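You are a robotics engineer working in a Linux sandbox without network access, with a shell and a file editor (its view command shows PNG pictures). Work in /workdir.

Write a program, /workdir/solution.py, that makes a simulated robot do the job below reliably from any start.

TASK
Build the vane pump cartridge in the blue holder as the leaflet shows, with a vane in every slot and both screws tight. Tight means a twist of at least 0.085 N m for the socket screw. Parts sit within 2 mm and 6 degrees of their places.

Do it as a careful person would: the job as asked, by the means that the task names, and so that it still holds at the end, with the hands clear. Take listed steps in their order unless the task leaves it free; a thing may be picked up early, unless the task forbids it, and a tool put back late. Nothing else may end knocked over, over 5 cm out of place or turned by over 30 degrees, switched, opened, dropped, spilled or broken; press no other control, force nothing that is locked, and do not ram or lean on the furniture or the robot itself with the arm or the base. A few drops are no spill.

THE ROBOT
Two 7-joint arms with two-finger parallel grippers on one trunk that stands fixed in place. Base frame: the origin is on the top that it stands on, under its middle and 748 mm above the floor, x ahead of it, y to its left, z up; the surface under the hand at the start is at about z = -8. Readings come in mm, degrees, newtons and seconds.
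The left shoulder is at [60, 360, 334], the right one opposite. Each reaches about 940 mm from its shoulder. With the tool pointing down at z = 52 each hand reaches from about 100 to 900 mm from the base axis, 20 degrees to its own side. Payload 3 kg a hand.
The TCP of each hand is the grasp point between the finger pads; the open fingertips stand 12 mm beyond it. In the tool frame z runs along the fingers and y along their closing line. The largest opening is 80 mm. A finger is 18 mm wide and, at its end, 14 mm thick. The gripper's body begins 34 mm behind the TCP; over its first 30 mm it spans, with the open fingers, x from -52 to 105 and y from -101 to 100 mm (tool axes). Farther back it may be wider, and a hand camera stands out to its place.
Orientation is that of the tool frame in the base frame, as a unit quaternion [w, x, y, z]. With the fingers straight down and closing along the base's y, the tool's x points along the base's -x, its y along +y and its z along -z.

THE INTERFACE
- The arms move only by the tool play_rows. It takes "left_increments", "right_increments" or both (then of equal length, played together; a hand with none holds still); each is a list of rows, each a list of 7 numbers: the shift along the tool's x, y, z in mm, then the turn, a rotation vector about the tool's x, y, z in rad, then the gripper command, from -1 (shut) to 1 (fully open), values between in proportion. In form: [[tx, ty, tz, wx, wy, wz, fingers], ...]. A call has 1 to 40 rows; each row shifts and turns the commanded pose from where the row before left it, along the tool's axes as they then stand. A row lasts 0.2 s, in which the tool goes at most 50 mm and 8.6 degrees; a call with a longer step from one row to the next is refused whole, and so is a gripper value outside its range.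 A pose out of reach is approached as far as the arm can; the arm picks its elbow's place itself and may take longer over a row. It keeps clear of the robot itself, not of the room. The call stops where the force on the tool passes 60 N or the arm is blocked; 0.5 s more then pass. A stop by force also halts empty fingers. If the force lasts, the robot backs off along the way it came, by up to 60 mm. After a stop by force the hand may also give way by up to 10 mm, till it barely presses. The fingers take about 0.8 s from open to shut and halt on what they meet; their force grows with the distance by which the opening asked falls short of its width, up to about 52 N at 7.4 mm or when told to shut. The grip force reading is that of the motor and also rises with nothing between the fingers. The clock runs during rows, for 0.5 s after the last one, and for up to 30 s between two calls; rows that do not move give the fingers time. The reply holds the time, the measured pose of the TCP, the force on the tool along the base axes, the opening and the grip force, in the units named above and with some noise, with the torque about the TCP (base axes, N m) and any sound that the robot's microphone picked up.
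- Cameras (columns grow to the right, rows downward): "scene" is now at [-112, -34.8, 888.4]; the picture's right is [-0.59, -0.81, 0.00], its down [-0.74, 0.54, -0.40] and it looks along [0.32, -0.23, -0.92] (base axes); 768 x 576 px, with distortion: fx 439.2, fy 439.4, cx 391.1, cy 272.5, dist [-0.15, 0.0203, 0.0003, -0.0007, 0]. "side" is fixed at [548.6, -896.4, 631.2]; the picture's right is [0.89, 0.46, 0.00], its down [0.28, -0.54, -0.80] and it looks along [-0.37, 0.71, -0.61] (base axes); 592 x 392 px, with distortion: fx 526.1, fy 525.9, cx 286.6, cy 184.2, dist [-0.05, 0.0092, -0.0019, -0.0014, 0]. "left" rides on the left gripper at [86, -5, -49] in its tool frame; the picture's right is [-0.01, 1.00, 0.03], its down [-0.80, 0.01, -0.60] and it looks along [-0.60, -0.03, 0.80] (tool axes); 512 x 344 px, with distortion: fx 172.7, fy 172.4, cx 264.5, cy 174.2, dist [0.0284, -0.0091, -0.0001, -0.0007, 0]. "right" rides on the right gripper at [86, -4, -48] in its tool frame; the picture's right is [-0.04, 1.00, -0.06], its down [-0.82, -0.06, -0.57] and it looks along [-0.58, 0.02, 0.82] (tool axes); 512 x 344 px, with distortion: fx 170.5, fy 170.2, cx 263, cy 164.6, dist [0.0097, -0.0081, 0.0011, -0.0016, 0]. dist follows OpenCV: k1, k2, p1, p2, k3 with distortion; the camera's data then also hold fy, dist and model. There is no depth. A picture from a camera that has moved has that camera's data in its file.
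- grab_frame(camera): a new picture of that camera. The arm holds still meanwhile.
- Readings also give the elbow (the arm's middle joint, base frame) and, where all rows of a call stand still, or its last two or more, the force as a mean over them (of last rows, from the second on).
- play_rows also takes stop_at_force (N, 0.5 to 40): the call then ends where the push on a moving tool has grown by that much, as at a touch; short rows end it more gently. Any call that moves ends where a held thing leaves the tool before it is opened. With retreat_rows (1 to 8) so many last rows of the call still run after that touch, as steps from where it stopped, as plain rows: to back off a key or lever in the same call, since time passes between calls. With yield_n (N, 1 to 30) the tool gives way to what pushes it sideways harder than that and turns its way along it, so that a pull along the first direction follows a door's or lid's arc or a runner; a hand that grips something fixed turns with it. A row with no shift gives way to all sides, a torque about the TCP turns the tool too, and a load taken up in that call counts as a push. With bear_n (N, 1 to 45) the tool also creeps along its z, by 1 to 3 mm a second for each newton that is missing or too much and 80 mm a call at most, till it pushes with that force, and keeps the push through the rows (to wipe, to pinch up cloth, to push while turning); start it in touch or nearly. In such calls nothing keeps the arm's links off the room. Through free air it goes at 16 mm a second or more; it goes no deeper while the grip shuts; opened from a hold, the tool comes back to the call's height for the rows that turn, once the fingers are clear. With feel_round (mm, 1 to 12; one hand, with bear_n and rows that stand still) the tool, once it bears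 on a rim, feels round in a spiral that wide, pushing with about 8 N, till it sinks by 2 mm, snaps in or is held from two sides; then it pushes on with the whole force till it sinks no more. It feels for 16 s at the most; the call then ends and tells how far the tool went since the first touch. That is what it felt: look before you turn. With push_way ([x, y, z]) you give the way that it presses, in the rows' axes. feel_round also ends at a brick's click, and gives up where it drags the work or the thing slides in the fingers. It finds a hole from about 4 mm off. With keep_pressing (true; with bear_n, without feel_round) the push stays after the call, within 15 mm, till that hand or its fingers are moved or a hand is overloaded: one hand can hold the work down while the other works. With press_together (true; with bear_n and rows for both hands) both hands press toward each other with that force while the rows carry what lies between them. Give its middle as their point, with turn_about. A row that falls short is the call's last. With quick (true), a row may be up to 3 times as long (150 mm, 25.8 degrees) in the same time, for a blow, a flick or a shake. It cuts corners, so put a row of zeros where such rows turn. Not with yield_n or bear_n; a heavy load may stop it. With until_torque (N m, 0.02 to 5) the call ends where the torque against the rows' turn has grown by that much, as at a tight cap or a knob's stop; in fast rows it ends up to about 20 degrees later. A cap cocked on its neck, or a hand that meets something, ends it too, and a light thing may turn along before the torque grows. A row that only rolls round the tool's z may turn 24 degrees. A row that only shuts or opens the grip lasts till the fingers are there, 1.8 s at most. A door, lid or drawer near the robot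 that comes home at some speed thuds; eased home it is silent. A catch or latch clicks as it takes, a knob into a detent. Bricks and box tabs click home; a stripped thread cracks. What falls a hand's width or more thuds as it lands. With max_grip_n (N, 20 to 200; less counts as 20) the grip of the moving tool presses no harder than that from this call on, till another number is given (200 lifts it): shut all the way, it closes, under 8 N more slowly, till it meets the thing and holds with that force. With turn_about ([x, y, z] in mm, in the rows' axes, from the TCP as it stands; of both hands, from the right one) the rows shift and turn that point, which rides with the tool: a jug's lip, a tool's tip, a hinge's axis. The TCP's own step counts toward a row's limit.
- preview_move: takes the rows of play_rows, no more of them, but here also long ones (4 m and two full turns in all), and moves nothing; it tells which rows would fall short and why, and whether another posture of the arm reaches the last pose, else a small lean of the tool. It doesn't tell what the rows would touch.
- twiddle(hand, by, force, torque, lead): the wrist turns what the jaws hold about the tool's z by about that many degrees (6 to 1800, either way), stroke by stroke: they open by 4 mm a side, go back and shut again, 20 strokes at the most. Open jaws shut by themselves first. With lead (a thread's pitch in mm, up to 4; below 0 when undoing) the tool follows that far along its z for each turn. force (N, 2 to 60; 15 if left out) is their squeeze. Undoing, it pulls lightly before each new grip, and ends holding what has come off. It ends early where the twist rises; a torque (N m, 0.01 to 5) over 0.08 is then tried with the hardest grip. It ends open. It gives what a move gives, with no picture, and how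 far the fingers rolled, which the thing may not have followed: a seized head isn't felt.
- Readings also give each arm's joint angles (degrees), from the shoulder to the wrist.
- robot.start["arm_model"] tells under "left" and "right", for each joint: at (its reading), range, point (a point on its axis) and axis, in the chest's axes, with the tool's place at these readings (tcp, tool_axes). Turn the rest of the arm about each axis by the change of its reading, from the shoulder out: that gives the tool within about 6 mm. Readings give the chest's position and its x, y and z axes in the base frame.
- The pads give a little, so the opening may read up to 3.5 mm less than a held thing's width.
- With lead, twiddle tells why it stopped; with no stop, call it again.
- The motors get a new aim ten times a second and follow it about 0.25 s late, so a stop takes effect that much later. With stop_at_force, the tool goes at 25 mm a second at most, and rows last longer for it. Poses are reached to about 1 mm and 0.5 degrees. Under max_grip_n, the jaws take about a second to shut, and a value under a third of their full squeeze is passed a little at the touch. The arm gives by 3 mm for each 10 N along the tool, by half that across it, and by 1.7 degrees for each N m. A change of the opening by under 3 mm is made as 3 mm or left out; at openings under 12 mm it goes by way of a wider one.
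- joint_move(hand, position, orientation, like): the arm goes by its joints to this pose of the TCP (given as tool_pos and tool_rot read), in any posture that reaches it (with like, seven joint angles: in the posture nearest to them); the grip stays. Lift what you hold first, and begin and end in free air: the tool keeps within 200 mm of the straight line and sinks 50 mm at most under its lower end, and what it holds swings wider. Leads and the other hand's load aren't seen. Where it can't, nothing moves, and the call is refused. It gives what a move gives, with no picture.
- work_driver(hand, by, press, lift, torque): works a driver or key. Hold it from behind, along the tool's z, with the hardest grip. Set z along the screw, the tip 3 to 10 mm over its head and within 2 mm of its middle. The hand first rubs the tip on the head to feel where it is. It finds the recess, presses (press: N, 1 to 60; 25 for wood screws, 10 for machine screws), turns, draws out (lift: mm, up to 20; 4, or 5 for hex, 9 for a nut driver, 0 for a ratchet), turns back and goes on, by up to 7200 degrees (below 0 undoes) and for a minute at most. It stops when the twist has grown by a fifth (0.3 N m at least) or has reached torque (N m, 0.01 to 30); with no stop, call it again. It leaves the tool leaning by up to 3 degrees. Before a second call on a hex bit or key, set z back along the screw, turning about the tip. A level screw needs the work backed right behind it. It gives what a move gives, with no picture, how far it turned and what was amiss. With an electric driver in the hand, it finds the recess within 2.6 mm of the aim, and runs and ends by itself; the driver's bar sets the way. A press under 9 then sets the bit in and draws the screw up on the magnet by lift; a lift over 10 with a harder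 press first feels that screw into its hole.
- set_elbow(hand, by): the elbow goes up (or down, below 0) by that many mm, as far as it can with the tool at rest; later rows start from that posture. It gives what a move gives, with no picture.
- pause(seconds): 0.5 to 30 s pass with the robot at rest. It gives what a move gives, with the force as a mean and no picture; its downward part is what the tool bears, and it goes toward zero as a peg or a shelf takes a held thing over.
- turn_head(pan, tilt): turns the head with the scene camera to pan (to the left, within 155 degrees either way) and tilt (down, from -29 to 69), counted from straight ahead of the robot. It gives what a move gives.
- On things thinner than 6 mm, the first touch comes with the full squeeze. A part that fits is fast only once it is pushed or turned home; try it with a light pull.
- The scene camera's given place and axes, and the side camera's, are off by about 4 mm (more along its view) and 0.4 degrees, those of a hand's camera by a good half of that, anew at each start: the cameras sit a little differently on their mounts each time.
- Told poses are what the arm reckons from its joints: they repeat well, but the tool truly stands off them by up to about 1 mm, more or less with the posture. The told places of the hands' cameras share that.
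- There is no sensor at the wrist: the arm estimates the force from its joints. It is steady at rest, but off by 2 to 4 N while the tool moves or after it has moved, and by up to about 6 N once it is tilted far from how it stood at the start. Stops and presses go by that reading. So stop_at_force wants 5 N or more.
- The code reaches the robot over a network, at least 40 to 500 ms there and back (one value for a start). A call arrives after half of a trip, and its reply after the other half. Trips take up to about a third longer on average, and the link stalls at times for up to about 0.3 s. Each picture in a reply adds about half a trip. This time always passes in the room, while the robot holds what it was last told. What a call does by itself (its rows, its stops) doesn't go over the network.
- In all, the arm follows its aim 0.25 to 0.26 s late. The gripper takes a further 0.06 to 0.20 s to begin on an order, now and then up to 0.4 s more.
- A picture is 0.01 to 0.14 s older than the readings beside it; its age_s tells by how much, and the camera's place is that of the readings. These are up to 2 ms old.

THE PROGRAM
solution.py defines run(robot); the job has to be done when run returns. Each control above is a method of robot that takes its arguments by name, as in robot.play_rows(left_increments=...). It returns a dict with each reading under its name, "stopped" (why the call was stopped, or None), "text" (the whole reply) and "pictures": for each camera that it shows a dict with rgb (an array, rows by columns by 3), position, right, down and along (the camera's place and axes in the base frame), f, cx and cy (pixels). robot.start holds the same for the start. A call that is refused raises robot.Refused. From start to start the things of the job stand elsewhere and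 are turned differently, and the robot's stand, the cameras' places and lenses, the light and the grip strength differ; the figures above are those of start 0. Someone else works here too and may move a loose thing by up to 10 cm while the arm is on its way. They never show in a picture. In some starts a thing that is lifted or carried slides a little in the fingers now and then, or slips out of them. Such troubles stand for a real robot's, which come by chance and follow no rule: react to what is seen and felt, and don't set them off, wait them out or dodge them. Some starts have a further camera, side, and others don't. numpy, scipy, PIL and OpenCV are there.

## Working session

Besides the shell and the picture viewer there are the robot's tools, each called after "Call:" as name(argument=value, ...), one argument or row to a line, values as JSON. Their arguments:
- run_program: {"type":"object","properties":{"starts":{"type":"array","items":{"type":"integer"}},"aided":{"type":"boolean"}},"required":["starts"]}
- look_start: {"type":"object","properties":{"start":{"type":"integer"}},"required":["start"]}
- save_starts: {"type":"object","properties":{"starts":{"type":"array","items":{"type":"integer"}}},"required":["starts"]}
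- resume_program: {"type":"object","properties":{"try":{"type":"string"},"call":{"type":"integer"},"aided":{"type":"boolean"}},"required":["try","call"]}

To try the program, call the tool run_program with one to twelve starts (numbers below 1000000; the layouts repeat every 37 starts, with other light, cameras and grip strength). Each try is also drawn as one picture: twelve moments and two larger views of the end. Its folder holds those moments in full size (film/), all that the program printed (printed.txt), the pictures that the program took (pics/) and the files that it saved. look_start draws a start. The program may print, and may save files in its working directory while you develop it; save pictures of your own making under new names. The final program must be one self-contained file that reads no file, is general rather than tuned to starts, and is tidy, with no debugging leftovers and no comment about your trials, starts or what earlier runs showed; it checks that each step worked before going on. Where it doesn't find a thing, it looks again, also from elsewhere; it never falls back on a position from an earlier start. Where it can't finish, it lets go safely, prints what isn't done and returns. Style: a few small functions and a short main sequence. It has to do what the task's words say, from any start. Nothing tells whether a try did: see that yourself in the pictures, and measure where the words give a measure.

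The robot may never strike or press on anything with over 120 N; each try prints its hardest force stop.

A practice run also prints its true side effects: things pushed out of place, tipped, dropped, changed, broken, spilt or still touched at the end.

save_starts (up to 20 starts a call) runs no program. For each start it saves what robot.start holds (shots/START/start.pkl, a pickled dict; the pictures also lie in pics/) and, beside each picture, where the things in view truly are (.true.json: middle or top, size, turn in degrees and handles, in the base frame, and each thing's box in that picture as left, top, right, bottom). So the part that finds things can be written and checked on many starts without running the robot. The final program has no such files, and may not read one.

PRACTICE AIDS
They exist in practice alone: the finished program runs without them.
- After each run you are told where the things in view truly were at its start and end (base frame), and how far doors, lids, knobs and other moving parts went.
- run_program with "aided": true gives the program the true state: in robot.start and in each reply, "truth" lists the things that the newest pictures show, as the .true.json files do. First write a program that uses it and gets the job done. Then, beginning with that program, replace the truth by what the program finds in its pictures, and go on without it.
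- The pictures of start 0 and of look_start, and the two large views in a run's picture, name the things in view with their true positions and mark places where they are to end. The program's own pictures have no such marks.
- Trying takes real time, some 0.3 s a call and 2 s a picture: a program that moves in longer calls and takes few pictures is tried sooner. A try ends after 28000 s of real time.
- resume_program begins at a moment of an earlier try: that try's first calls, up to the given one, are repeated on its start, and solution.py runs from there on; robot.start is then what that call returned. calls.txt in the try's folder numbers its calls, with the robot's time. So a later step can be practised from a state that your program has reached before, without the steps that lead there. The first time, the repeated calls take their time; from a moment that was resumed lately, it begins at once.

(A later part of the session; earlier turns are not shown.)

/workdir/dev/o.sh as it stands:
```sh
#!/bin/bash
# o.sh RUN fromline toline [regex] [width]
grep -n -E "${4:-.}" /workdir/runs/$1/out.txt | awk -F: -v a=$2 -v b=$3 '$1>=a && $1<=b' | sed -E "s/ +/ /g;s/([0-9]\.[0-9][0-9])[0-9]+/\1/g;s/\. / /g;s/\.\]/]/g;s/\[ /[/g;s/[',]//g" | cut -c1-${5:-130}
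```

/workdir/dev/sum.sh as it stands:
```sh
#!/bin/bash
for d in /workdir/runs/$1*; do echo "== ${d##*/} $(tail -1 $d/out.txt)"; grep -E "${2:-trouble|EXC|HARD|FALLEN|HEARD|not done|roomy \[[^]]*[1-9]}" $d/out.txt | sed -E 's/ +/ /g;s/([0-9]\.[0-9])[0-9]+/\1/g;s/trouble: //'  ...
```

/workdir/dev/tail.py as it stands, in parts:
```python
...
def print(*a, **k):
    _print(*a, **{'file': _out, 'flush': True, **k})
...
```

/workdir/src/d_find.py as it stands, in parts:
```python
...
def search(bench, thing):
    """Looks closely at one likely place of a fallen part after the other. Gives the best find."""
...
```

Call:
run_program(
  starts=[53,70,59,41,65,54,37,67],
  aided=true,
)

```text
start 53: the program ran to its end; ended at 3508 s after 1893 calls; force stops 5, the hardest at 85 N; side effects: none; picture: runs/045_start53/film.png
truly, at the start (base frame, mm): notched port plate middle [457.0, -27.0, -1.0], turned 28.0 degrees; slotted rotor middle [170.0, 82.0, 4.0], turned 42.0 degrees; cam ring middle [213.0, -34.0, 4.0], turned 80.0 degrees; hubbed pressure plate middle [374.0, 146.0, 5.0], turned 67.0 degrees; vane middle [256.0, -223.0, 9.0], turned 157.0 degrees; vane middle [242.0, -256.0, 9.0], turned 157.0 degrees; vane middle [228.0, -290.0, 9.0], turned 157.0 degrees; vane middle [213.0, -323.0, 9.0], turned 157.0 degrees; vane middle [289.0, -237.0, 9.0], turned 157.0 degrees; socket screw middle [404.0, -227.0, 23.0], turned 109.0 degrees; socket screw middle [403.0, -261.0, 23.0], turned -125.0 degrees; leaflet middle [627.0, 0.0, 121.0], turned -80.0 degrees; t-handle hex key middle [401.0, -307.0, 40.0], turned -3.0 degrees; pin block middle [404.0, -231.0, 6.0], turned -93.0 degrees; vane block middle [251.0, -280.0, -1.0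], turned -113.0 degrees
truly, at the end (base frame, mm): notched port plate middle [314.0, -43.0, 11.0], turned -82.0 degrees; slotted rotor middle [314.0, -43.0, 30.0], turned 96.0 degrees; cam ring middle [315.0, -43.0, 31.0], turned 98.0 degrees; hubbed pressure plate middle [373.0, 147.0, 5.0], turned 72.0 degrees; vane middle [269.0, 98.0, 4.0], turned -91.0 degrees; vane middle [301.0, -50.0, 30.0], turned -150.0 degrees; vane middle [327.0, -35.0, 30.0], turned -151.0 degrees; socket screw middle [404.0, -227.0, 23.0], turned 109.0 degrees; socket screw middle [403.0, -261.0, 23.0], turned -125.0 degrees

start 70: the program ran to its end; ended at 454 s after 226 calls; force stops 0; side effects: none; picture: runs/045_start70/film.png
truly, at the start (base frame, mm): notched port plate middle [163.0, 99.0, 5.0], turned -6.0 degrees; slotted rotor middle [100.0, -14.0, 10.0], turned 18.0 degrees; cam ring middle [-57.0, -96.0, 10.0], turned 131.0 degrees; hubbed pressure plate middle [287.0, -24.0, 11.0], turned 102.0 degrees; vane middle [264.0, -346.0, 15.0], turned -128.0 degrees; vane middle [293.0, -367.0, 15.0], turned -126.0 degrees; vane middle [322.0, -388.0, 15.0], turned -126.0 degrees; vane middle [256.0, -295.0, 15.0], turned 58.0 degrees; vane middle [285.0, -316.0, 15.0], turned -126.0 degrees; vane middle [314.0, -337.0, 15.0], turned -126.0 degrees; vane middle [344.0, -359.0, 15.0], turned -126.0 degrees; dowel pin middle [348.0, -123.0, 26.0], turned -116.0 degrees; dowel pin middle [374.0, -145.0, 26.0], turned -37.0 degrees; socket screw middle [400.0, -167.0, 29.0], turned -47.0 degrees; socket screw middle [426.0, -188.0, 29.0], turned -117.0 degrees; leaflet middle [433.0, 107.0, 137.0], turned -51.0 degrees
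truly, at the end (base frame, mm): notched port plate middle [235.0, -175.0, 17.0], turned -45.0 degrees; slotted rotor middle [100.0, -14.0, 10.0], turned 18.0 degrees; cam ring middle [-57.0, -96.0, 10.0], turned 131.0 degrees; hubbed pressure plate middle [287.0, -24.0, 11.0], turned 102.0 degrees; vane middle [235.0, -324.0, 15.0], turned -126.0 degrees; vane middle [264.0, -346.0, 15.0], turned -128.0 degrees; vane middle [293.0, -367.0, 15.0], turned -126.0 degrees; vane middle [322.0, -388.0, 15.0], turned -126.0 degrees; vane middle [256.0, -295.0, 15.0], turned 58.0 degrees; vane middle [285.0, -316.0, 15.0], turned -126.0 degrees; vane middle [314.0, -337.0, 15.0], turned -126.0 degrees; vane middle [344.0, -359.0, 15.0], turned -126.0 degrees; dowel pin middle [261.0, -177.0, 36.0], turned 144.0 degrees; dowel pin middle [374.0, -145.0, 26.0], turned -37.0 degrees; socket screw middle [400.0, -167.0, 29.0], turned -47.0 degrees; socket screw middle [426.0, -188.0, 29.0], turned -117.0 degrees

start 59: the program ran to its end; ended at 1596 s after 692 calls; force stops 0; side effects: none; picture: runs/045_start59/film.png
truly, at the start (base frame, mm): notched port plate middle [158.0, -28.0, 5.0], turned -69.0 degrees; slotted rotor middle [163.0, 131.0, 10.0], turned 118.0 degrees; cam ring middle [346.0, -163.0, 10.0], turned 75.0 degrees; hubbed pressure plate middle [298.0, -29.0, 11.0], turned -164.0 degrees; vane middle [224.0, -400.0, 15.0], turned -171.0 degrees; vane middle [230.0, -435.0, 15.0], turned -171.0 degrees; vane middle [236.0, -471.0, 15.0], turned -171.0 degrees; vane middle [241.0, -506.0, 15.0], turned -171.0 degrees; vane middle [260.0, -394.0, 15.0], turned -171.0 degrees; vane middle [265.0, -430.0, 15.0], turned 10.0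 degrees; vane middle [271.0, -465.0, 15.0], turned -171.0 degrees; vane middle [277.0, -501.0, 15.0], turned -171.0 degrees; dowel pin middle [422.0, -328.0, 26.0], turned 134.0 degrees; dowel pin middle [408.0, -359.0, 26.0], turned 65.0 degrees; socket screw middle [394.0, -390.0, 28.0], turned -146.0 degrees; socket screw middle [380.0, -421.0, 28.0], turned -73.0 degrees
truly, at the end (base frame, mm): notched port plate middle [228.0, -189.0, 17.0], turned -87.0 degrees; slotted rotor middle [228.0, -190.0, 36.0], turned 93.0 degrees; cam ring middle [228.0, -190.0, 36.0], turned 93.0 degrees; hubbed pressure plate middle [228.0, -190.0, 61.0], turned -87.0 degrees; vane middle [223.0, -203.0, 36.0], turned -110.0 degrees; vane middle [214.0, -185.0, 36.0], turned 159.0 degrees; vane middle [232.0, -176.0, 36.0], turned -110.0 degrees; vane middle [215.0, -196.0, 36.0], turned -155.0 degrees; vane middle [242.0, -195.0, 36.0], turned -20.0 degrees; vane middle [234.0, -202.0, 36.0], turned -67.0 degrees; vane middle [222.0, -177.0, 36.0], turned -65.0 degrees; socket screw middle [227.0, -165.0, 40.0], turned -132.0 degrees; socket screw middle [229.0, -214.0, 40.0], turned 114.0 degrees

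start 41: the program ran to its end; ended at 286 s after 168 calls; force stops 0; side effects: none; picture: runs/045_start41/film.png
truly, at the start (base frame, mm): notched port plate middle [328.0, 255.0, 4.0], turned 94.0 degrees; slotted rotor middle [99.0, 24.0, 8.0], turned 44.0 degrees; cam ring middle [183.0, 115.0, 9.0], turned 4.0 degrees; hubbed pressure plate middle [352.0, -40.0, 10.0], turned -68.0 degrees; vane middle [147.0, -159.0, 13.0], turned -180.0 degrees; vane middle [147.0, -195.0, 13.0], turned -180.0 degrees; vane middle [148.0, -231.0, 13.0], turned 0.0 degrees; vane middle [148.0, -267.0, 13.0], turned -180.0 degrees; vane middle [183.0, -159.0, 13.0], turned -180.0 degrees; vane middle [183.0, -195.0, 13.0], turned -180.0 degrees; vane middle [184.0, -231.0, 13.0], turned -180.0 degrees; vane middle [184.0, -267.0, 13.0], turned -2.0 degrees; dowel pin middle [385.0, -129.0, 25.0], turned 105.0 degrees; dowel pin middle [369.0, -158.0, 25.0], turned -77.0 degrees; socket screw middle [352.0, -188.0, 27.0], turned -100.0 degrees; socket screw middle [336.0, -218.0, 27.0], turned 127.0 degrees
truly, at the end (base frame, mm): notched port plate middle [221.0, 2.0, 16.0], turned -85.0 degrees; slotted rotor middle [99.0, 24.0, 8.0], turned 44.0 degrees; cam ring middle [183.0, 115.0, 9.0], turned 4.0 degrees; hubbed pressure plate middle [352.0, -40.0, 10.0], turned -68.0 degrees; vane middle [147.0, -159.0, 13.0], turned -180.0 degrees; vane middle [147.0, -195.0, 13.0], turned -180.0 degrees; vane middle [148.0, -231.0, 13.0], turned 0.0 degrees; vane middle [148.0, -267.0, 13.0], turned -180.0 degrees; vane middle [183.0, -159.0, 13.0], turned -180.0 degrees; vane middle [183.0, -195.0, 13.0], turned -180.0 degrees; vane middle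 [184.0, -231.0, 13.0], turned -180.0 degrees; vane middle [184.0, -267.0, 13.0], turned -2.0 degrees; dowel pin middle [240.0, -14.0, 32.0], turned 169.0 degrees; dowel pin middle [203.0, 19.0, 32.0], turned -43.0 degrees; socket screw middle [352.0, -188.0, 27.0], turned -99.0 degrees; socket screw middle [335.0, -218.0, 27.0], turned 127.0 degrees

start 65: the program ran to its end; ended at 487 s after 344 calls; force stops 0; side effects: none; picture: runs/045_start65/film.png
truly, at the start (base frame, mm): notched port plate middle [404.0, -259.0, 6.0], turned -110.0 degrees; slotted rotor middle [133.0, 87.0, 11.0], turned 18.0 degrees; cam ring middle [164.0, -39.0, 11.0], turned 76.0 degrees; hubbed pressure plate middle [377.0, -92.0, 12.0], turned 78.0 degrees; vane middle [132.0, -160.0, 16.0], turned -165.0 degrees; vane middle [142.0, -195.0, 16.0], turned -165.0 degrees; vane middle [151.0, -230.0, 16.0], turned -165.0 degrees; vane middle [161.0, -265.0, 16.0], turned -165.0 degrees; vane middle [167.0, -151.0, 16.0], turned -165.0 degrees; vane middle [176.0, -186.0, 16.0], turned 16.0 degrees; vane middle [186.0, -220.0, 16.0], turned -165.0 degrees; vane middle [195.0, -255.0, 16.0], turned -165.0 degrees; dowel pin middle [272.0, -309.0, 27.0], turned -103.0 degrees; dowel pin middle [291.0, -338.0, 27.0], turned 17.0 degrees; socket screw middle [309.0, -367.0, 29.0], turned 163.0 degrees; socket screw middle [327.0, -396.0, 29.0], turned 157.0 degrees
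truly, at the end (base frame, mm): notched port plate middle [262.0, -159.0, 18.0], turned -97.0 degrees; slotted rotor middle [262.0, -160.0, 37.0], turned 173.0 degrees; cam ring middle [262.0, -159.0, 37.0], turned 83.0 degrees; hubbed pressure plate middle [377.0, -92.0, 12.0], turned 78.0 degrees; vane middle [125.0, -187.0, 16.0], turned -146.0 degrees; vane middle [145.0, -217.0, 16.0], turned -146.0 degrees; vane middle [165.0, -246.0, 16.0], turned -146.0 degrees; vane middle [185.0, -276.0, 16.0], turned -146.0 degrees; vane middle [154.0, -167.0, 16.0], turned -140.0 degrees; vane middle [175.0, -196.0, 16.0], turned 34.0 degrees; vane middle [195.0, -226.0, 16.0], turned -146.0 degrees; vane middle [215.0, -256.0, 16.0], turned -146.0 degrees; dowel pin middle [247.0, -139.0, 34.0], turned -97.0 degrees; dowel pin middle [277.0, -180.0, 34.0], turned 143.0 degrees; socket screw middle [309.0, -367.0, 29.0], turned 162.0 degrees; socket screw middle [327.0, -396.0, 29.0], turned 156.0 degrees

start 54: the program ran to its end; ended at 1442 s after 684 calls; force stops 0; side effects: none; picture: runs/045_start54/film.png
truly, at the start (base frame, mm): notched port plate middle [165.0, 55.0, 4.0], turned 61.0 degrees; slotted rotor middle [6.0, 150.0, 8.0], turned -105.0 degrees; cam ring middle [126.0, 182.0, 9.0], turned -170.0 degrees; hubbed pressure plate middle [286.0, 29.0, 10.0], turned 70.0 degrees; vane middle [84.0, -212.0, 13.0], turned -110.0 degrees; vane middle [118.0, -224.0, 13.0], turned -110.0 degrees; vane middle [152.0, -236.0, 13.0], turned -110.0 degrees; vane middle [96.0, -178.0, 13.0], turned 73.0 degrees; vane middle [164.0, -202.0, 13.0], turned -110.0 degrees; vane middle [198.0, -214.0, 13.0], turned -110.0 degrees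; dowel pin middle [362.0, -56.0, 25.0], turned 174.0 degrees; dowel pin middle [373.0, -88.0, 25.0], turned -67.0 degrees; socket screw middle [384.0, -120.0, 27.0], turned -58.0 degrees; socket screw middle [395.0, -152.0, 27.0], turned -133.0 degrees; leaflet middle [505.0, 137.0, 137.0], turned -43.0 degrees; t-handle hex key middle [411.0, -196.0, 44.0], turned 19.0 degrees
truly, at the end (base frame, mm): notched port plate middle [211.0, -54.0, 16.0], turned -51.0 degrees; slotted rotor middle [212.0, -54.0, 34.0], turned -50.0 degrees; cam ring middle [212.0, -54.0, 35.0], turned 129.0 degrees; hubbed pressure plate middle [212.0, -54.0, 60.0], turned 128.0 degrees; vane middle [225.0, -50.0, 34.0], turned -162.0 degrees; vane middle [205.0, -66.0, 34.0], turned -117.0 degrees; vane middle [207.0, -41.0, 34.0], turned -72.0 degrees; vane middle [199.0, -48.0, 34.0], turned -27.0 degrees; vane middle [219.0, -40.0, 34.0], turned -117.0 degrees; socket screw middle [227.0, -73.0, 45.0], turned -59.0 degrees; socket screw middle [196.0, -35.0, 39.0], turned -177.0 degrees

start 37: the program ran to its end; ended at 466 s after 239 calls; force stops 0; side effects: none; picture: runs/045_start37/film.png
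truly, at the start (base frame, mm): notched port plate middle [58.0, -137.0, -1.0], turned 154.0 degrees; slotted rotor middle [173.0, -261.0, 4.0], turned 164.0 degrees; cam ring middle [218.0, -117.0, 4.0], turned 91.0 degrees; hubbed pressure plate middle [459.0, -220.0, 5.0], turned 108.0 degrees; vane middle [250.0, -468.0, 9.0], turned -103.0 degrees; vane middle [285.0, -476.0, 9.0], turned -103.0 degrees; vane middle [320.0, -484.0, 9.0], turned -103.0 degrees; vane middle [355.0, -492.0, 9.0], turned -103.0 degrees; vane middle [258.0, -433.0, 9.0], turned -103.0 degrees; vane middle [293.0, -441.0, 9.0], turned -103.0 degrees; vane middle [328.0, -449.0, 9.0], turned -107.0 degrees; vane middle [363.0, -457.0, 9.0], turned -103.0 degrees; dowel pin middle [399.0, -278.0, 20.0], turned -7.0 degrees; dowel pin middle [423.0, -301.0, 20.0], turned 116.0 degrees; socket screw middle [447.0, -325.0, 22.0], turned -147.0 degrees; socket screw middle [471.0, -349.0, 22.0], turned 71.0 degrees
truly, at the end (base frame, mm): notched port plate middle [276.0, -218.0, 11.0], turned -49.0 degrees; slotted rotor middle [173.0, -261.0, 4.0], turned 164.0 degrees; cam ring middle [218.0, -117.0, 4.0], turned 91.0 degrees; hubbed pressure plate middle [459.0, -220.0, 5.0], turned 108.0 degrees; vane middle [250.0, -468.0, 9.0], turned -103.0 degrees; vane middle [285.0, -476.0, 9.0], turned -103.0 degrees; vane middle [320.0, -484.0, 9.0], turned -103.0 degrees; vane middle [355.0, -492.0, 9.0], turned -103.0 degrees; vane middle [258.0, -433.0, 9.0], turned -103.0 degrees; vane middle [293.0, -441.0, 9.0], turned -103.0 degrees; vane middle [328.0, -449.0, 9.0], turned -107.0 degrees; vane middle [363.0, -457.0, 9.0], turned -103.0 degrees; dowel pin middle [301.0, -221.0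, 27.0], turned -17.0 degrees; dowel pin middle [251.0, -216.0, 30.0], turned 102.0 degrees; socket screw middle [448.0, -326.0, 22.0], turned -147.0 degrees; socket screw middle [472.0, -350.0, 22.0], turned 71.0 degrees

start 67: the program ran to its end; ended at 297 s after 152 calls; force stops 0; side effects: none; picture: runs/045_start67/film.png
truly, at the start (base frame, mm): notched port plate middle [327.0, 122.0, -1.0], turned -28.0 degrees; slotted rotor middle [203.0, 20.0, 4.0], turned -103.0 degrees; cam ring middle [391.0, -77.0, 4.0], turned 111.0 degrees; hubbed pressure plate middle [80.0, 201.0, 5.0], turned -147.0 degrees; vane middle [113.0, -129.0, 9.0], turned 153.0 degrees; vane middle [97.0, -162.0, 9.0], turned 153.0 degrees; vane middle [80.0, -194.0, 9.0], turned 153.0 degrees; vane middle [64.0, -226.0, 9.0], turned 153.0 degrees; vane middle [145.0, -146.0, 9.0], turned 153.0 degrees; vane middle [129.0, -178.0, 9.0], turned 153.0 degrees; vane middle [112.0, -210.0, 9.0], turned 153.0 degrees; vane middle [96.0, -242.0, 9.0], turned 153.0 degrees; dowel pin middle [339.0, -226.0, 20.0], turned -26.0 degrees; dowel pin middle [328.0, -258.0, 20.0], turned 173.0 degrees; socket screw middle [316.0, -290.0, 22.0], turned 44.0 degrees; socket screw middle [305.0, -322.0, 22.0], turned 1.0 degrees
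truly, at the end (base frame, mm): notched port plate middle [228.0, -79.0, 11.0], turned -88.0 degrees; slotted rotor middle [203.0, 20.0, 4.0], turned -103.0 degrees; cam ring middle [391.0, -77.0, 4.0], turned 111.0 degrees; hubbed pressure plate middle [80.0, 201.0, 5.0], turned -147.0 degrees; vane middle [113.0, -129.0, 9.0], turned 153.0 degrees; vane middle [97.0, -162.0, 9.0], turned 153.0 degrees; vane middle [80.0, -194.0, 9.0], turned 153.0 degrees; vane middle [64.0, -226.0, 9.0], turned 153.0 degrees; vane middle [145.0, -146.0, 9.0], turned 153.0 degrees; vane middle [129.0, -178.0, 9.0], turned 153.0 degrees; vane middle [112.0, -210.0, 9.0], turned 153.0 degrees; vane middle [96.0, -242.0, 9.0], turned 153.0 degrees; dowel pin middle [247.0, -99.0, 34.0], turned 73.0 degrees; dowel pin middle [328.0, -257.0, 20.0], turned 173.0 degrees; socket screw middle [317.0, -289.0, 22.0], turned 44.0 degrees; socket screw middle [305.0, -321.0, 22.0], turned 1.0 degrees
```

```bash
cd /workdir; dev/sum.sh 045 'trouble|EXC|HARD|FALLEN|HEARD|not done' 100 9
```

```text
== 045_start37 calls 239 cpu 70
a dowel does not go all the way in
4x the port plate is not where it was
stopped, as the port plate is not where it was; not done: dowels, rotor, cam ring, vanes, pressure p
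== 045_start41 calls 168 cpu 54
4x no hand can take the rotor
stopped, as no hand can take the rotor; not done: rotor, cam ring, vanes, pressure plate, screws, ti
== 045_start53 calls 1893 cpu 601
the vane does not go into its place
the left hand was stopped on its way to [282. -33. 91.]
the left hand was stopped on its way to [250. 90. 400.]
the vane slipped out of the fingers
FALLEN vane 590 [308. -30. 50. -60.] [0. 0.] err [ -1. -1. -23.] 0
the fingers closed to 0.0 mm on the vane
FALLEN vane 928 [ 404. -227. 51. 91.] [0. 0.] err [-83. 172. -25.] 0
the fingers closed to 0.0 mm on the vane
FALLEN flat vane 1242 [377. 145. 21. -7.] [-13. -1.] err [ -50. -180. 13.] 0
== 045_start54 calls 684 cpu 41
FALLEN rotor 234 [194. 102. 0. -0.] sq err [1. 0. 0.] 0
5x a screw is not tight
stopped, as a screw is not tight; not done: tighten the screws, put the key back
== 045_start59 calls 692 cpu 45
FALLEN rotor 203 [320. 74. 0. -0.] sq err [-0. 0. 1.] 0
a screw is not tight
== 045_start65 calls 344 cpu 62
the left hand finds no way to [ 268. -205. 92.]
the left hand finds no way to [ 263. -171. 92.]
the left hand finds no way to [ 255. -114. 92.]
the left hand finds no way to [ 260. -148. 92.]
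FALLEN rotor 225 [319. 51. 0. -0.] sq err [2. 0. 1.] 0
4x no hand can take the vane
stopped, as no hand can take the vane; not done: vanes, pressure plate, screws, tighten the screws, 
== 045_start67 calls 152 cpu 65
a dowel does not go all the way in
4x no hand can take the dowel
stopped, as no hand can take the dowel; not done: dowels, rotor, cam ring, vanes, pressure plate, sc
== 045_start70 calls 226 cpu 54
a dowel does not go all the way in
4x the port plate is not where it was
stopped, as the port plate is not where it was; not done: dowels, rotor, cam ring, vanes, pressure p
```

```bash
cd /workdir && for s in 37 67 70; do echo == $s; n=$(grep -n "all the way" runs/045_start$s/out.txt | head -1 | cut -d: -f1); dev/o.sh 045_start$s $((n-8)) $((n+2)) . 110; done; cat dev/lg.sh
```

```text
== 37
38:#138 mark holder 0.5 [0.5 -0.3 -0 ]
39: mark port plate 0.8 [-0.1 -0.1 0.7]
40: INHAND [-0.2 0.4 1.2] 0
41: down 14 [-0.1 0.1 12.3 -0.2]
42: press 15 [-0.1 0.4 12.3 -0.2]
43: press 30 [-0.7 1.1 7.3 -0.3]
44: press 45 [-1.4 1.6 3.9 -0.3]
45: top 5.37
46:trouble: a dowel does not go all the way in
47:plan dowel 2.0 (left False [0.0 0.0 135.0 0.0])
48:#161 locate port plate 0.74 0.75 moved [-1.1 0.8 0 1 ]
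== 67
19:#80 mark holder 0.51 [0.9 1 0.3]
20: mark port plate 0.8 [-0.1 -0 0.1]
21: INHAND [-1.1 -0.3 -0.4] 0
22: down 14 [1 0.2 11.6 -0.3]
23: press 15 [1.2 0.2 11.3 -0.3]
24: press 30 [4.6 -0.3 7.3 -0.2]
25: press 45 [5.7 -0.3 5.4 -0.3]
26: top 8.09
27:trouble: a dowel does not go all the way in
28:plan dowel 1.7 (left False [0.0 0.0 -135.0 0.0])
29:#99 locate port plate 0.73 0.76 moved [0.7 0.1 0 1.3]
== 70
17:#96 mark holder 0.59 [-0.2 -0.2 0.1]
18: mark port plate 0.7 [-0.1 0.1 0.1]
19: INHAND [-0.5 0.3 0.1] 0
20: down 14 [0.2 0 12.1 -0.1]
21: press 15 [-0.1 0.6 12.1 0.1]
22: press 30 [-1.4 1 6.6 0.2]
23: press 45 [-1.4 1.1 1.2 0.2]
24: top 3.97
25:trouble: a dowel does not go all the way in
26:plan dowel 1.3 (left False [0.0 0.0 -135.0 0.0])
27:#119 locate port plate 0.58 0.6 moved [-0.2 -0.4 0 0 ]
#!/bin/bash
# lg.sh RUNDIR from to : short call log
awk -v a=$2 -v b=$3 '$1>=a && $1<=b' /workdir/runs/$1*/log.txt | sed -E "s/play_rows //;s/_increments//;s/'//g;s/stopped: stopped in row [0-9]+ \([a-z]+ hand\): //;s/the force on the tool changed by as much.*/FORCE/;s/stop_at_force/saf/;s/; the commanded.*//;s/ +/ /g;s/\{every row.*/ok/" | { [ "$4" = j ] && cat || sed -E 's/\[([-0-9.]+, ){6}[-0-9.]+\] //'; } | cut -c1-${5:-210}
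```

```bash
cd /workdir && dev/lg.sh 045_start37 144 159 j 170 | cut -d' ' -f1,3-; echo; dev/lg.sh 045_start67 84 97 j 170 | cut -d' ' -f1,3-; echo;  dev/lg.sh 045_start70 104 117 n 120 | cut -d' ' -f1,3-
```

```text
144 {left: 1} [250.9, -215.7, 61.3] [-0.5, 0.5, -0.5] 3.6 [56.6, 35.2, 14.8, 113.5, -15.5, 33.4, -103.1] {} 
145 {left: 1} [250.1, -216.2, 60.0] [0.0, -0.1, 0.2] 3.6 [56.7, 35.4, 14.8, 113.4, -15.5, 33.3, -103.0] {} 
146 {left: 1} [250.3, -214.9, 61.2] [0.1, -0.3, -1.6] 3.6 [56.6, 35.1, 14.9, 113.7, -15.5, 33.2, -103.0] {} 
147 {left: 1} [251.1, -215.8, 61.1] [-0.4, -0.1, -1.5] 3.6 [56.6, 35.2, 14.9, 113.5, -15.5, 33.4, -103.1] {} 
148 {left: 3, saf: 8} [250.5, -215.7, 57.0] [-0.1, 0.8, 3.9] 3.6 [56.2, 35.8, 15.2, 113.5, -15.5, 32.8, -103.7] {} 
149 {left: 6, bear_n: 15} [250.5, -216.0, 57.0] [-2.0, 4.9, 15.0] 3.6 [56.2, 35.9, 15.2, 113.3, -15.5, 33.1, -103.7] {} 
150 {left: 6, bear_n: 30} [251.0, -216.7, 52.0] [-2.9, 9.9, 29.4] 3.6 [56.4, 36.6, 15.0, 112.9, -15.9, 32.7, -103.4] {} 
151 {left: 6, bear_n: 45} [251.7, -217.3, 48.6] [-4.5, 16.7, 46.3] 3.9 [56.6, 37.1, 14.7, 112.7, -16.4, 32.4, -103.1] {} 
152 {left: 3} [251.6, -216.4, 48.3] [-0.9, -1.1, 0.5] 14.8 [56.4, 37.0, 14.9, 112.8, -16.6, 32.4, -103.0] {} 
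153 {left: 3} [249.2, -214.3, 87.6] [0.7, 0.0, -2.0] 14.8 [55.0, 31.8, 16.8, 114.8, -15.1, 35.4, -103.2] {} 
154 {left: 3} [249.2, -214.5, 87.4] [0.4, 0.1, -2.2] 0.0 [55.0, 31.9, 16.8, 114.7, -15.1, 35.5, -103.2] {} 
155 {left: 1} [249.3, -214.8, 78.2] [0.8, -0.4, -0.3] 0.0 [55.2, 33.0, 16.5, 114.4, -15.7, 34.6, -102.8] {} 
156 {left: 8, saf: 8} [248.7, -214.7, 65.7] [0.1, 1.1, -0.1] 0.0 [55.5, 34.6, 16.1, 114.1, -16.5, 33.5, -102.2] {stopped: "stopped in row 7 (left hand): FORCE
157 {left: 6, bear_n: 45} [247.2, -216.6, 65.0] [-8.4, 16.8, 44.5] 0.0 [55.9, 34.6, 15.9, 114.5, -17.3, 32.1, -101.5] {} 
158 {left: 1} [250.8, -211.9, 66.1] [0.0, -0.1, -0.2] 0.0 [54.7, 34.4, 16.6, 114.3, -16.5, 33.9, -102.3] {} 
159 preview_move {left: 4} ok

84 {left: 1} [246.8, -97.2, 62.0] [0.8, 1.7, 0.9] 4.0 [74.9, 21.4, -6.2, 138.0, 6.2, 20.3, 4.3] {} 
85 {left: 1} [246.9, -97.2, 61.9] [0.9, 1.6, 1.0] 4.0 [74.9, 21.5, -6.2, 138.0, 6.2, 20.3, 4.3] {} 
86 {left: 3, saf: 8} [247.7, -98.5, 57.3] [-0.6, 3.6, 6.7] 4.0 [74.3, 22.4, -5.7, 137.0, 6.5, 21.1, 3.4] {} 
87 {left: 6, bear_n: 15} [247.8, -98.7, 57.0] [-1.3, 4.1, 13.4] 4.0 [74.2, 22.5, -5.5, 137.0, 6.6, 20.9, 3.3] {} 
88 {left: 6, bear_n: 30} [249.1, -101.9, 53.0] [1.1, 0.9, 28.2] 4.0 [73.9, 23.4, -5.3, 136.6, 6.7, 19.8, 3.3] {} 
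89 {left: 6, bear_n: 45} [249.7, -102.8, 51.1] [-2.2, 5.2, 46.7] 4.0 [73.8, 23.7, -5.2, 136.4, 6.7, 19.6, 3.2] {} 
90 {left: 3} [249.7, -102.7, 50.9] [0.1, 0.7, 1.0] 15.2 [73.8, 23.7, -5.2, 136.5, 6.4, 19.4, 3.4] {} 
91 {left: 3} [245.0, -93.5, 88.2] [0.3, 0.5, 0.6] 15.2 [75.3, 17.0, -6.8, 139.0, 4.0, 24.5, 6.0] {} 
92 {left: 3} [245.1, -93.7, 88.2] [0.5, 0.5, 1.1] 0.0 [75.5, 17.1, -7.0, 138.6, 3.7, 25.3, 6.3] {} 
93 {left: 1} [245.2, -93.7, 80.5] [0.6, 1.4, 0.3] 0.0 [75.0, 18.2, -6.5, 138.7, 4.4, 23.6, 5.8] {} 
94 {left: 9, saf: 8} [244.9, -93.7, 69.9] [-0.5, 2.2, 2.2] 0.0 [74.7, 19.9, -6.0, 138.5, 4.6, 22.2, 5.5] {stopped: "stopped in row 6 (left hand): FORCE
95 {left: 6, bear_n: 45} [245.7, -97.3, 68.9] [-4.5, 10.7, 44.7] 0.0 [74.4, 20.2, -5.7, 138.6, 4.9, 20.3, 5.4] {} 
96 {left: 1} [244.5, -90.9, 69.9] [0.7, 0.8, 2.5] 0.0 [74.1, 19.7, -5.7, 138.4, 4.4, 23.3, 5.6] {} 
97 preview_move {left: 4} ok

104 {left: 1} [260.6, -176.9, 68.5] [0.5, 0.7, 1.2] 3.9 {} 
105 {left: 1} [260.9, -175.7, 68.4] [-1.5, -0.1, 1.8] 3.9 {} 
106 {left: 2, saf: 8} [260.1, -175.9, 64.8] [-0.5, 1.1, 3.3] 3.9 {} 
107 {left: 6, bear_n: 15} [260.4, -176.5, 64.8] [-2.6, 7.2, 15.4] 3.9 {} 
108 {left: 6, bear_n: 30} [261.8, -176.9, 59.3] [0.4, 9.5, 28.0] 3.9 {} 
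109 {left: 6, bear_n: 45} [261.8, -177.0, 53.9] [-3.8, 16.5, 45.1] 3.9 {} 
110 {left: 3} [261.4, -176.6, 53.7] [-0.4, 1.7, 0.6] 14.7 {} 
111 {left: 4} [259.3, -174.3, 95.5] [-2.1, 0.4, 0.1] 14.7 {} 
112 {left: 3} [259.3, -175.3, 95.8] [-1.5, 0.9, 0.4] 0.0 {} 
113 {left: 1} [259.4, -174.0, 85.6] [-1.2, -0.1, 1.0] 0.0 {} 
114 {left: 8, saf: 8} [259.3, -174.6, 72.0] [-1.9, 2.2, 2.1] 0.0 {stopped: "stopped in row 7 (left hand): FORCE
115 {left: 6, bear_n: 45} [259.1, -175.7, 71.5] [-10.4, 15.4, 44.0] 0.0 {} 
116 {left: 1} [259.4, -172.8, 76.0] [-0.4, -0.1, 1.4] 0.0 {} 
117 preview_move {left: 4} ok
```

```bash
cd /workdir && cat dev/ed.py | head -20; cat dev/off.py; grep -h " top" runs/045_start*/out.txt | awk '{printf "%.1f ", $2}'; echo; n=$(grep -n "does not go into" runs/045_start53/out.txt | head -1 | cut -d: -f1); dev/o.sh 045_start53 $((n-10)) $((n+6)) . 110
```

```text
def edit(p,*pairs):
    p='/workdir/'+p;s=open(p).read()
    for a,b in pairs:
        if isinstance(a,tuple):
            i=s.index(a[0]);j=s.index(a[1],i) if a[1] else len(s);s=s[:i]+b+s[j:]
        else:
            assert a in s,a
            s=s.replace(a,b)
    open(p,'w').write(s)
# offline: load src + a saved state
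import glob,pickle,sys,json,time
exec(''.join(open(f).read() for f in sorted(glob.glob('/workdir/src/[a-z]_*.py'))))
np.set_printoptions(suppress=True,precision=1,linewidth=170)
class Mock:
    Refused=RuntimeError
    def __init__(s,n): s.start=pickle.load(open(f'/workdir/shots/{n%37}/start.pkl','rb'))
def load(run,n):
    f=glob.glob(f'/workdir/runs/{run}*/s{n:04d}.pkl')[0]
    b=Bench(Mock(int(f.split('start')[1].split('/')[0])));d=pickle.load(open(f,'rb'))
    vars(b).update(d['bench'],first_view=View.__new__(View));vars(b.first_view).update(d['bench'].get('first_view',{}))
    for a in (b.left,b.right): vars(a).update(d['arms'][a.name])
    b.things={k:Thing(t['kind'],t['seat']) for k,t in d['things'].items()}
    stock(b.things)
    for k,t in d['things'].items(): vars(b.things[k]).update(t,parent=dict(b.things,left=b.left,right=b.right).get(t['parent']))
    for t in b.things.values():
        if vars(t).pop('fallen', 0): t.lose()
    for a in (b.left,b.right): a.load=b.things.get(a.load)
    return b
TN={'port plate':'notched port plate','pressure plate':'hubbed pressure plate','cam ring':'cam ring','rotor':'slotted rotor'}
def layout(n):
    b=Bench(Mock(n));lf,found=pickle.load(open(f'/workdir/shots/{n}/coarse.pkl','rb'));T=json.load(open(f'/workdir/shots/{n}/all.json'))
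    b.table=z=[t for t in T if t['name']=='cam ring'][0]['foot_top_z'][0]
    if lf:
        leaflet,width=lf;b.leaflet_foot=leaflet;b.leaflet = carry(leaflet, [width * ([u, 0, 0] + v * LEAFLET_UP) for u in np.linspace(-0.52, 0.52, 22) for v in np.linspace(0, 1.03, 16)])
    th=b.things
    for k,P in found.items(): th[k]=Thing(k,at_height(P,z))
    for k,v in TN.items():
        t=[t for t in T if t['name']==v][0];th[k].seat=frame(*t['centre'][:2],z,t['yaw'])
    V=[t for t in T if t['name']=='vane']
    if len(V)==8: th['vane block'].seat=frame(*np.mean([t['centre'][:2] for t in V],0),z,V[0]['yaw']-90)
    D=np.mean([t['centre'][:2] for t in T if t['name']=='dowel pin'],0);S=np.mean([t['centre'][:2] for t in T if t['name']=='socket screw'],0)
    u=unit(S-D)
    if (th['pin block'].seat[:2,0]@u)<0: th['pin block'].seat=th['pin block'].seat@frame(yaw=180)
    stock(th)
    return b
def LV(f):
    r=pickle.load(open(f,'rb'));p=list(r['pictures'].values())[0];v=View(p);v.rgb=p['rgb'];v.r=r;v.camera=r['camera'];v.hand=r['hand'];v.width=r['width'];return v
1.5 5.4 0.4 0.4 0.7 0.9 1.7 1.1 7.2 6.8 0.8 0.8 7.0 7.1 1.4 1.2 1.6 1.0 1.3 8.1 4.0 
114: down 24 [-0.4 0.8 19.6 -0.5]
115: TRUE 335 [0.1 1 ] 0.1 0
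116:plan vane 7.0 (left False [0.0 0.0 0.0 0.0])
117:#338 locate vane block 0.82 0.71 moved [0.1 0.5 0 -0 ]
118: held 1.7 [0.2 -0.1 0.2 0 ]
119:#347 mark holder 0.5 [-0.4 -1 -0 ]
120: mark rotor 0.86 [-0.1 0.2 1.4]
121: INHAND [-0.8 0 0.8] 0
122: #352 play_rows 6 (left hand): it sank and bears again or is held from two None
123: down 24 [-1.8 -0.6 11.4 -2.7]
124:trouble: the vane does not go into its place
125:trouble: the left hand was stopped on its way to [282 -33 91]
126:trouble: the left hand was stopped on its way to [250 90 400]
127:trouble: the vane slipped out of the fingers
128: leads (264 -48 0.13) (258 -10 0.13) (428 -238 0.19) (192 -218 0.16) (194 -300 0.13)
129:#372#375#378#381 spot (0.58 vane 288 -42 61 -82 -1 9) (0.53 vane on edge 291 -41 63 -86 5 1) (0.51 flat va
130:#384#387#390#393 spot (0.55 flat vane 285 -19 59 1 -12 0) (0.54 vane on edge 285 -21 62 2 -12 -4) (0.5 fla
```

```bash
cd /workdir && dev/lg.sh 045_start53 348 366 n 190 | cut -d' ' -f1,3- | grep -v preview; grep -h " down 24" runs/045_start*/out.txt | tr -d '[]' | awk '{printf "%.1f ", $5}'
```

```text
349 {left: 3} [327.4, -46.4, 91.4] [-1.6, 0.3, -0.3] 1.7 {} 
350 {left: 8, saf: 8} [326.6, -45.7, 68.6] [-0.2, -0.3, 1.9] 1.7 {} 
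351 {left: 3, saf: 8} [327.0, -46.1, 65.9] [-0.9, 0.1, 0.2] 1.7 {stopped: "stopped in row 3 (left hand): FORCE
352 {left: 6, bear_n: 10, feel_round: 3} [328.5, -45.6, 54.5] [-1.2, -0.3, 1.7] 1.9 {it sank and bears again, or is held from two sides
353 {left: 3} [328.1, -44.4, 55.1] [-1.8, 5.0, 5.3] 12.9 {} 
354 {left: 3} [326.7, -47.8, 55.3] [-2.9, -4.6, 2.0] 1.9 {} 
355 {left: 3} [326.7, -47.4, 55.4] [-1.0, 2.5, 3.2] 2.7 {the force on the tool passed its limit at 73 N (the readings are from after the stop)
356 {left: 4} [326.8, -47.0, 55.4] [-1.0, 2.2, 2.5] 3.0 {the force on the tool passed its limit at 82 N (the readings are from after the stop)
358 {left: 5} [326.4, -47.1, 55.8] [1.4, 0.1, 0.6] 10.1 {the force on the tool passed its limit at 85 N (the readings are from after the stop)
359 {left: 4} [326.6, -46.7, 55.9] [0.5, -1.3, 0.4] 3.8 {the force on the tool passed its limit at 81 N (the readings are from after the stop)
361 {left: 38} [326.7, -47.2, 57.5] [-0.3, -0.8, 0.8] 3.2 {the force on the tool passed its limit at 69 N (the readings are from after the stop)
362 {left: 4} [326.0, -46.1, 93.7] [-0.6, 0.1, 0.2] 0.0 {} 
364 {left: 37} [249.4, 89.4, 400.1] [0.1, -0.5, 1.1] 0.0 {} 
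365 set_elbow {hand: left, by: 200} [249.6, 89.1, 399.9] [0.2, -0.4, 1.1] 0.0 {left hand out of reach, approached as far as the arm can: row 1} 
366 {left: 12} [329.9, 331.1, 619.2] [-2.0, 0.3, 1.1] 0.0 {} 
11.8 16.2 11.3 19.2 19.1 19.6 11.4 18.8 20.1 19.8 18.7 12.4 20.0 21.3 16.4 20.0 18.7 19.4 19.3 16.5 19.8 11.6 11.4 
```

```bash
cd /workdir && for d in runs/045_start* runs/037_start* runs/040_start*; do grep -B1 feel_round $d/log.txt | grep -v '^--' | paste - - | python3 -c "
import sys,re
for l in sys.stdin:
    a,b=l.split('\t');A=re.findall(r'\[[^]]*\]',a);B=re.findall(r'\[[^]]*\]',b);w=re.search(r'\] ([0-9.]+) \[',a).group(1)
    if float(w)<2.8: print('${d:5:3}_${d:14}',a.split()[0],eval(A[0])[2],A[1],round(eval(B[0])[2]-eval(A[0])[2],1),B[3] if len(B)>3 else '',re.search(r'hand\): (.{20})',b).group(1))
"; done
```

```text
045_53 214 65.2 [0.3, -0.7, 0.7] -10.8 [-0.7, 1.7, -5.2] it sank and bears ag
045_53 236 65.7 [-0.6, -0.3, 2.6] -6.5 [1.3, 0.6, -6.5] it sank and bears ag
045_53 260 66.0 [-0.9, -0.6, 1.0] -11.3 [-0.7, 0.1, -11.6] it sank and bears ag
045_53 330 66.1 [-2.1, 0.8, 1.7] -3.7 [0.5, 1.0, -3.9] it sank and bears ag
045_53 351 65.9 [-0.9, 0.1, 0.2] -11.4 [1.8, 0.5, -6.8] it sank and bears ag
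045_54 413 69.0 [-0.1, 0.1, 1.8] -10.2 [0.8, 2.5, -6.0] it sank and bears ag
045_54 490 69.7 [0.2, 0.8, 0.3] -6.3 [1.8, 1.2, -2.0] it sank and bears ag
045_59 378 70.8 [3.2, -0.9, -1.4] -6.0 [1.1, 0.4, -2.6] it sank and bears ag
045_59 422 71.1 [1.1, -0.1, -0.8] -10.9 [0.0, 1.4, -11.1] it sank and bears ag
045_59 458 71.6 [0.2, 1.1, -1.3] -11.4 [0.0, -0.5, -4.8] it sank and bears ag
037_2 342 65.6 [0.4, -0.6, 0.3] -8.2 [0.1, 0.9, -8.2] it sank and bears agTraceback (most recent call last):
  File "<string>", line 5, in <module>
    if float(w)<2.8: print('045_53',a.split()[0],eval(A[0])[2],A[1],round(eval(B[0])[2]-eval(A[0])[2],1),B[3] if len(B)>3 else '',re.search(r'hand\): (.{20})',b).group(1))
                                                                                                                                  ^^^^^^^^^^^^^^^^^^^^^^^^^^^^^^^^^^^^^
AttributeError: 'NoneType' object has no attribute 'group'
```

```bash
cd /workdir; n=$(grep -n "plan key" runs/045_start54/out.txt | head -1 | cut -d: -f1); dev/o.sh 045_start54 $((n+2)) $((n+42)) 'driv|INHAND|TRUE|trouble' 100; echo; n=$(grep -n "plan key" runs/045_start59/out.txt | head -1 | cut -d: -f1); dev/o.sh 045_start59 $((n+2)) $((n+60)) 'driv|INHAND|TRUE|trouble' 100; grep -m2 work_driver runs/045_start54/log.txt | cut -c1-520
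```

```text
180: INHAND [-0.4 -0.4 0.7] 0
181: TRUE 589 [0.4 2.3] 6.1 0
182: #594 work_driver 476.0
183: driven [-2.8 0.2 7.4 -152.6 -1.4 0.5]
184: #596 work_driver 787.0
185: driven [-4.6 0.1 5.4 -158.7 -3.1 0.7]
186: #598 work_driver 804.0
187: driven [-0.5 1.5 1.2 146.7 -5.8 1.1]
188: #600 work_driver the bit has found no recess 0.0
189: driven [-0.6 1 -0.1 -2.7 -5.2 0.6]
190: TRUE 602 [0.4 2.3] 1.1 0
191:trouble: a screw is not tight
194: INHAND [-3.5 -0.2 1.9] 5
195: TRUE 607 [0.3 1.5] 1.1 0
196: #611 work_driver the twist has grown 60.0
197: driven [-3.6 0.8 -4.8 -121.4 -5.3 1 ]
198: #613 work_driver the twist has grown 5.0
199: driven [-1.3 0.3 -4.9 48.2 -5.6 0.5]
200: TRUE 615 [0.3 1.5] 0.1 0
203: INHAND [-3.3 -0.6 2.7] 5
204: TRUE 621 [-0.2 1 ] 6.1 0
205: #624 work_driver the bit has found no recess 0.0
206: driven [-8.1 2.1 1.5 -44.5 -4.9 0.1]
207: TRUE 626 [-0.2 1 ] 6.1 0
208:trouble: a screw is not tight
211: INHAND [-3.4 -0 1.5] 5
212: TRUE 632 [0.3 1.3] 6.1 0
213: #635 work_driver the bit has found no recess 0.0
214: driven [-5.4 -3.3 4.9 -13.9 -4.9 -0.1]
215: TRUE 637 [0.3 1.3] 6.1 0
216:trouble: a screw is not tight

175: INHAND [-0.7 0.5 1.2] 1
184: INHAND [-0.6 0.3 1 ] 0
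185: TRUE 596 [-1 0.5] 6.7 0
186: #600 work_driver the bit has found no recess 231.0
187: driven [-2 -1.9 4.8 -94.6 -1.4 -0.2]
188: TRUE 602 [-1 1.5] 5.7 0
189:trouble: a screw is not tight
192: INHAND [-0.2 1 0.3] 0
193: TRUE 607 [0.1 0.6] 5.7 0
194: #613 work_driver 372.0
195: driven [-1.3 -0 7.3 123.9 -1.1 -0.9]
196: #615 work_driver 554.0
197: driven [-1.9 1.4 6.8 136 -1 -0.6]
198: #617 work_driver the twist has grown 482.0
199: driven [-1.7 -0.7 -3.7 145.7 -0.9 -0.4]
200: #619 work_driver the twist has grown 5.0
201: driven [-1.5 -1 -3.7 19 -1.7 -0.2]
202: TRUE 621 [-0.9 0.6] 0.7 0
205: INHAND [-1.1 0.6 1.4] 1
206: TRUE 626 [0.3 0.9] 6.7 0
207: #632 work_driver 474.0
208: driven [-1 0.1 6.9 164.3 -1.8 -0.8]
209: #634 work_driver 321.0
210: driven [-3.2 0.2 8.3 155.7 -1.4 -0.7]
211: #636 work_driver 91.0
212: driven [-1.2 -1.2 4.6 158.7 -1.7 -0.8]
213: #638 work_driver the twist has grown 554.0
214: driven [-1.5 -0.5 -3.9 170.8 -2 -0.5]
215: #640 work_driver the twist has grown 5.0
216: driven [-0.9 -0.7 -3.7 41.1 -2.4 0.1]
217: TRUE 642 [0.3 0.9] 0.7 0
219: INHAND [-1 0.8 0.4] 2
227: INHAND [-1 0.4 1 ] 0
230: TRUE 689 [-0.4 0.3] 0.7 1
594 833.1 work_driver {'hand': 'left', 'by': 7200, 'press': 10, 'lift': 5, 'torque': 0.25} [195.4, -34.9, 148.1] [-0.7, 0.3, -0.9] 16.0 [33.8, -1.7, 37.4, 152.1, 3.9, 30.6, -163.7] {'turned': 476.0} 
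596 893.2 work_driver {'hand': 'left', 'by': 7200, 'press': 10, 'lift': 5, 'torque': 0.25} [194.9, -33.2, 146.1] [-0.3, 0.7, -1.7] 16.0 [7.8, -1.9, 63.5, 151.4, 5.9, 32.4, -171.4] {'turned': 787.0} 
```

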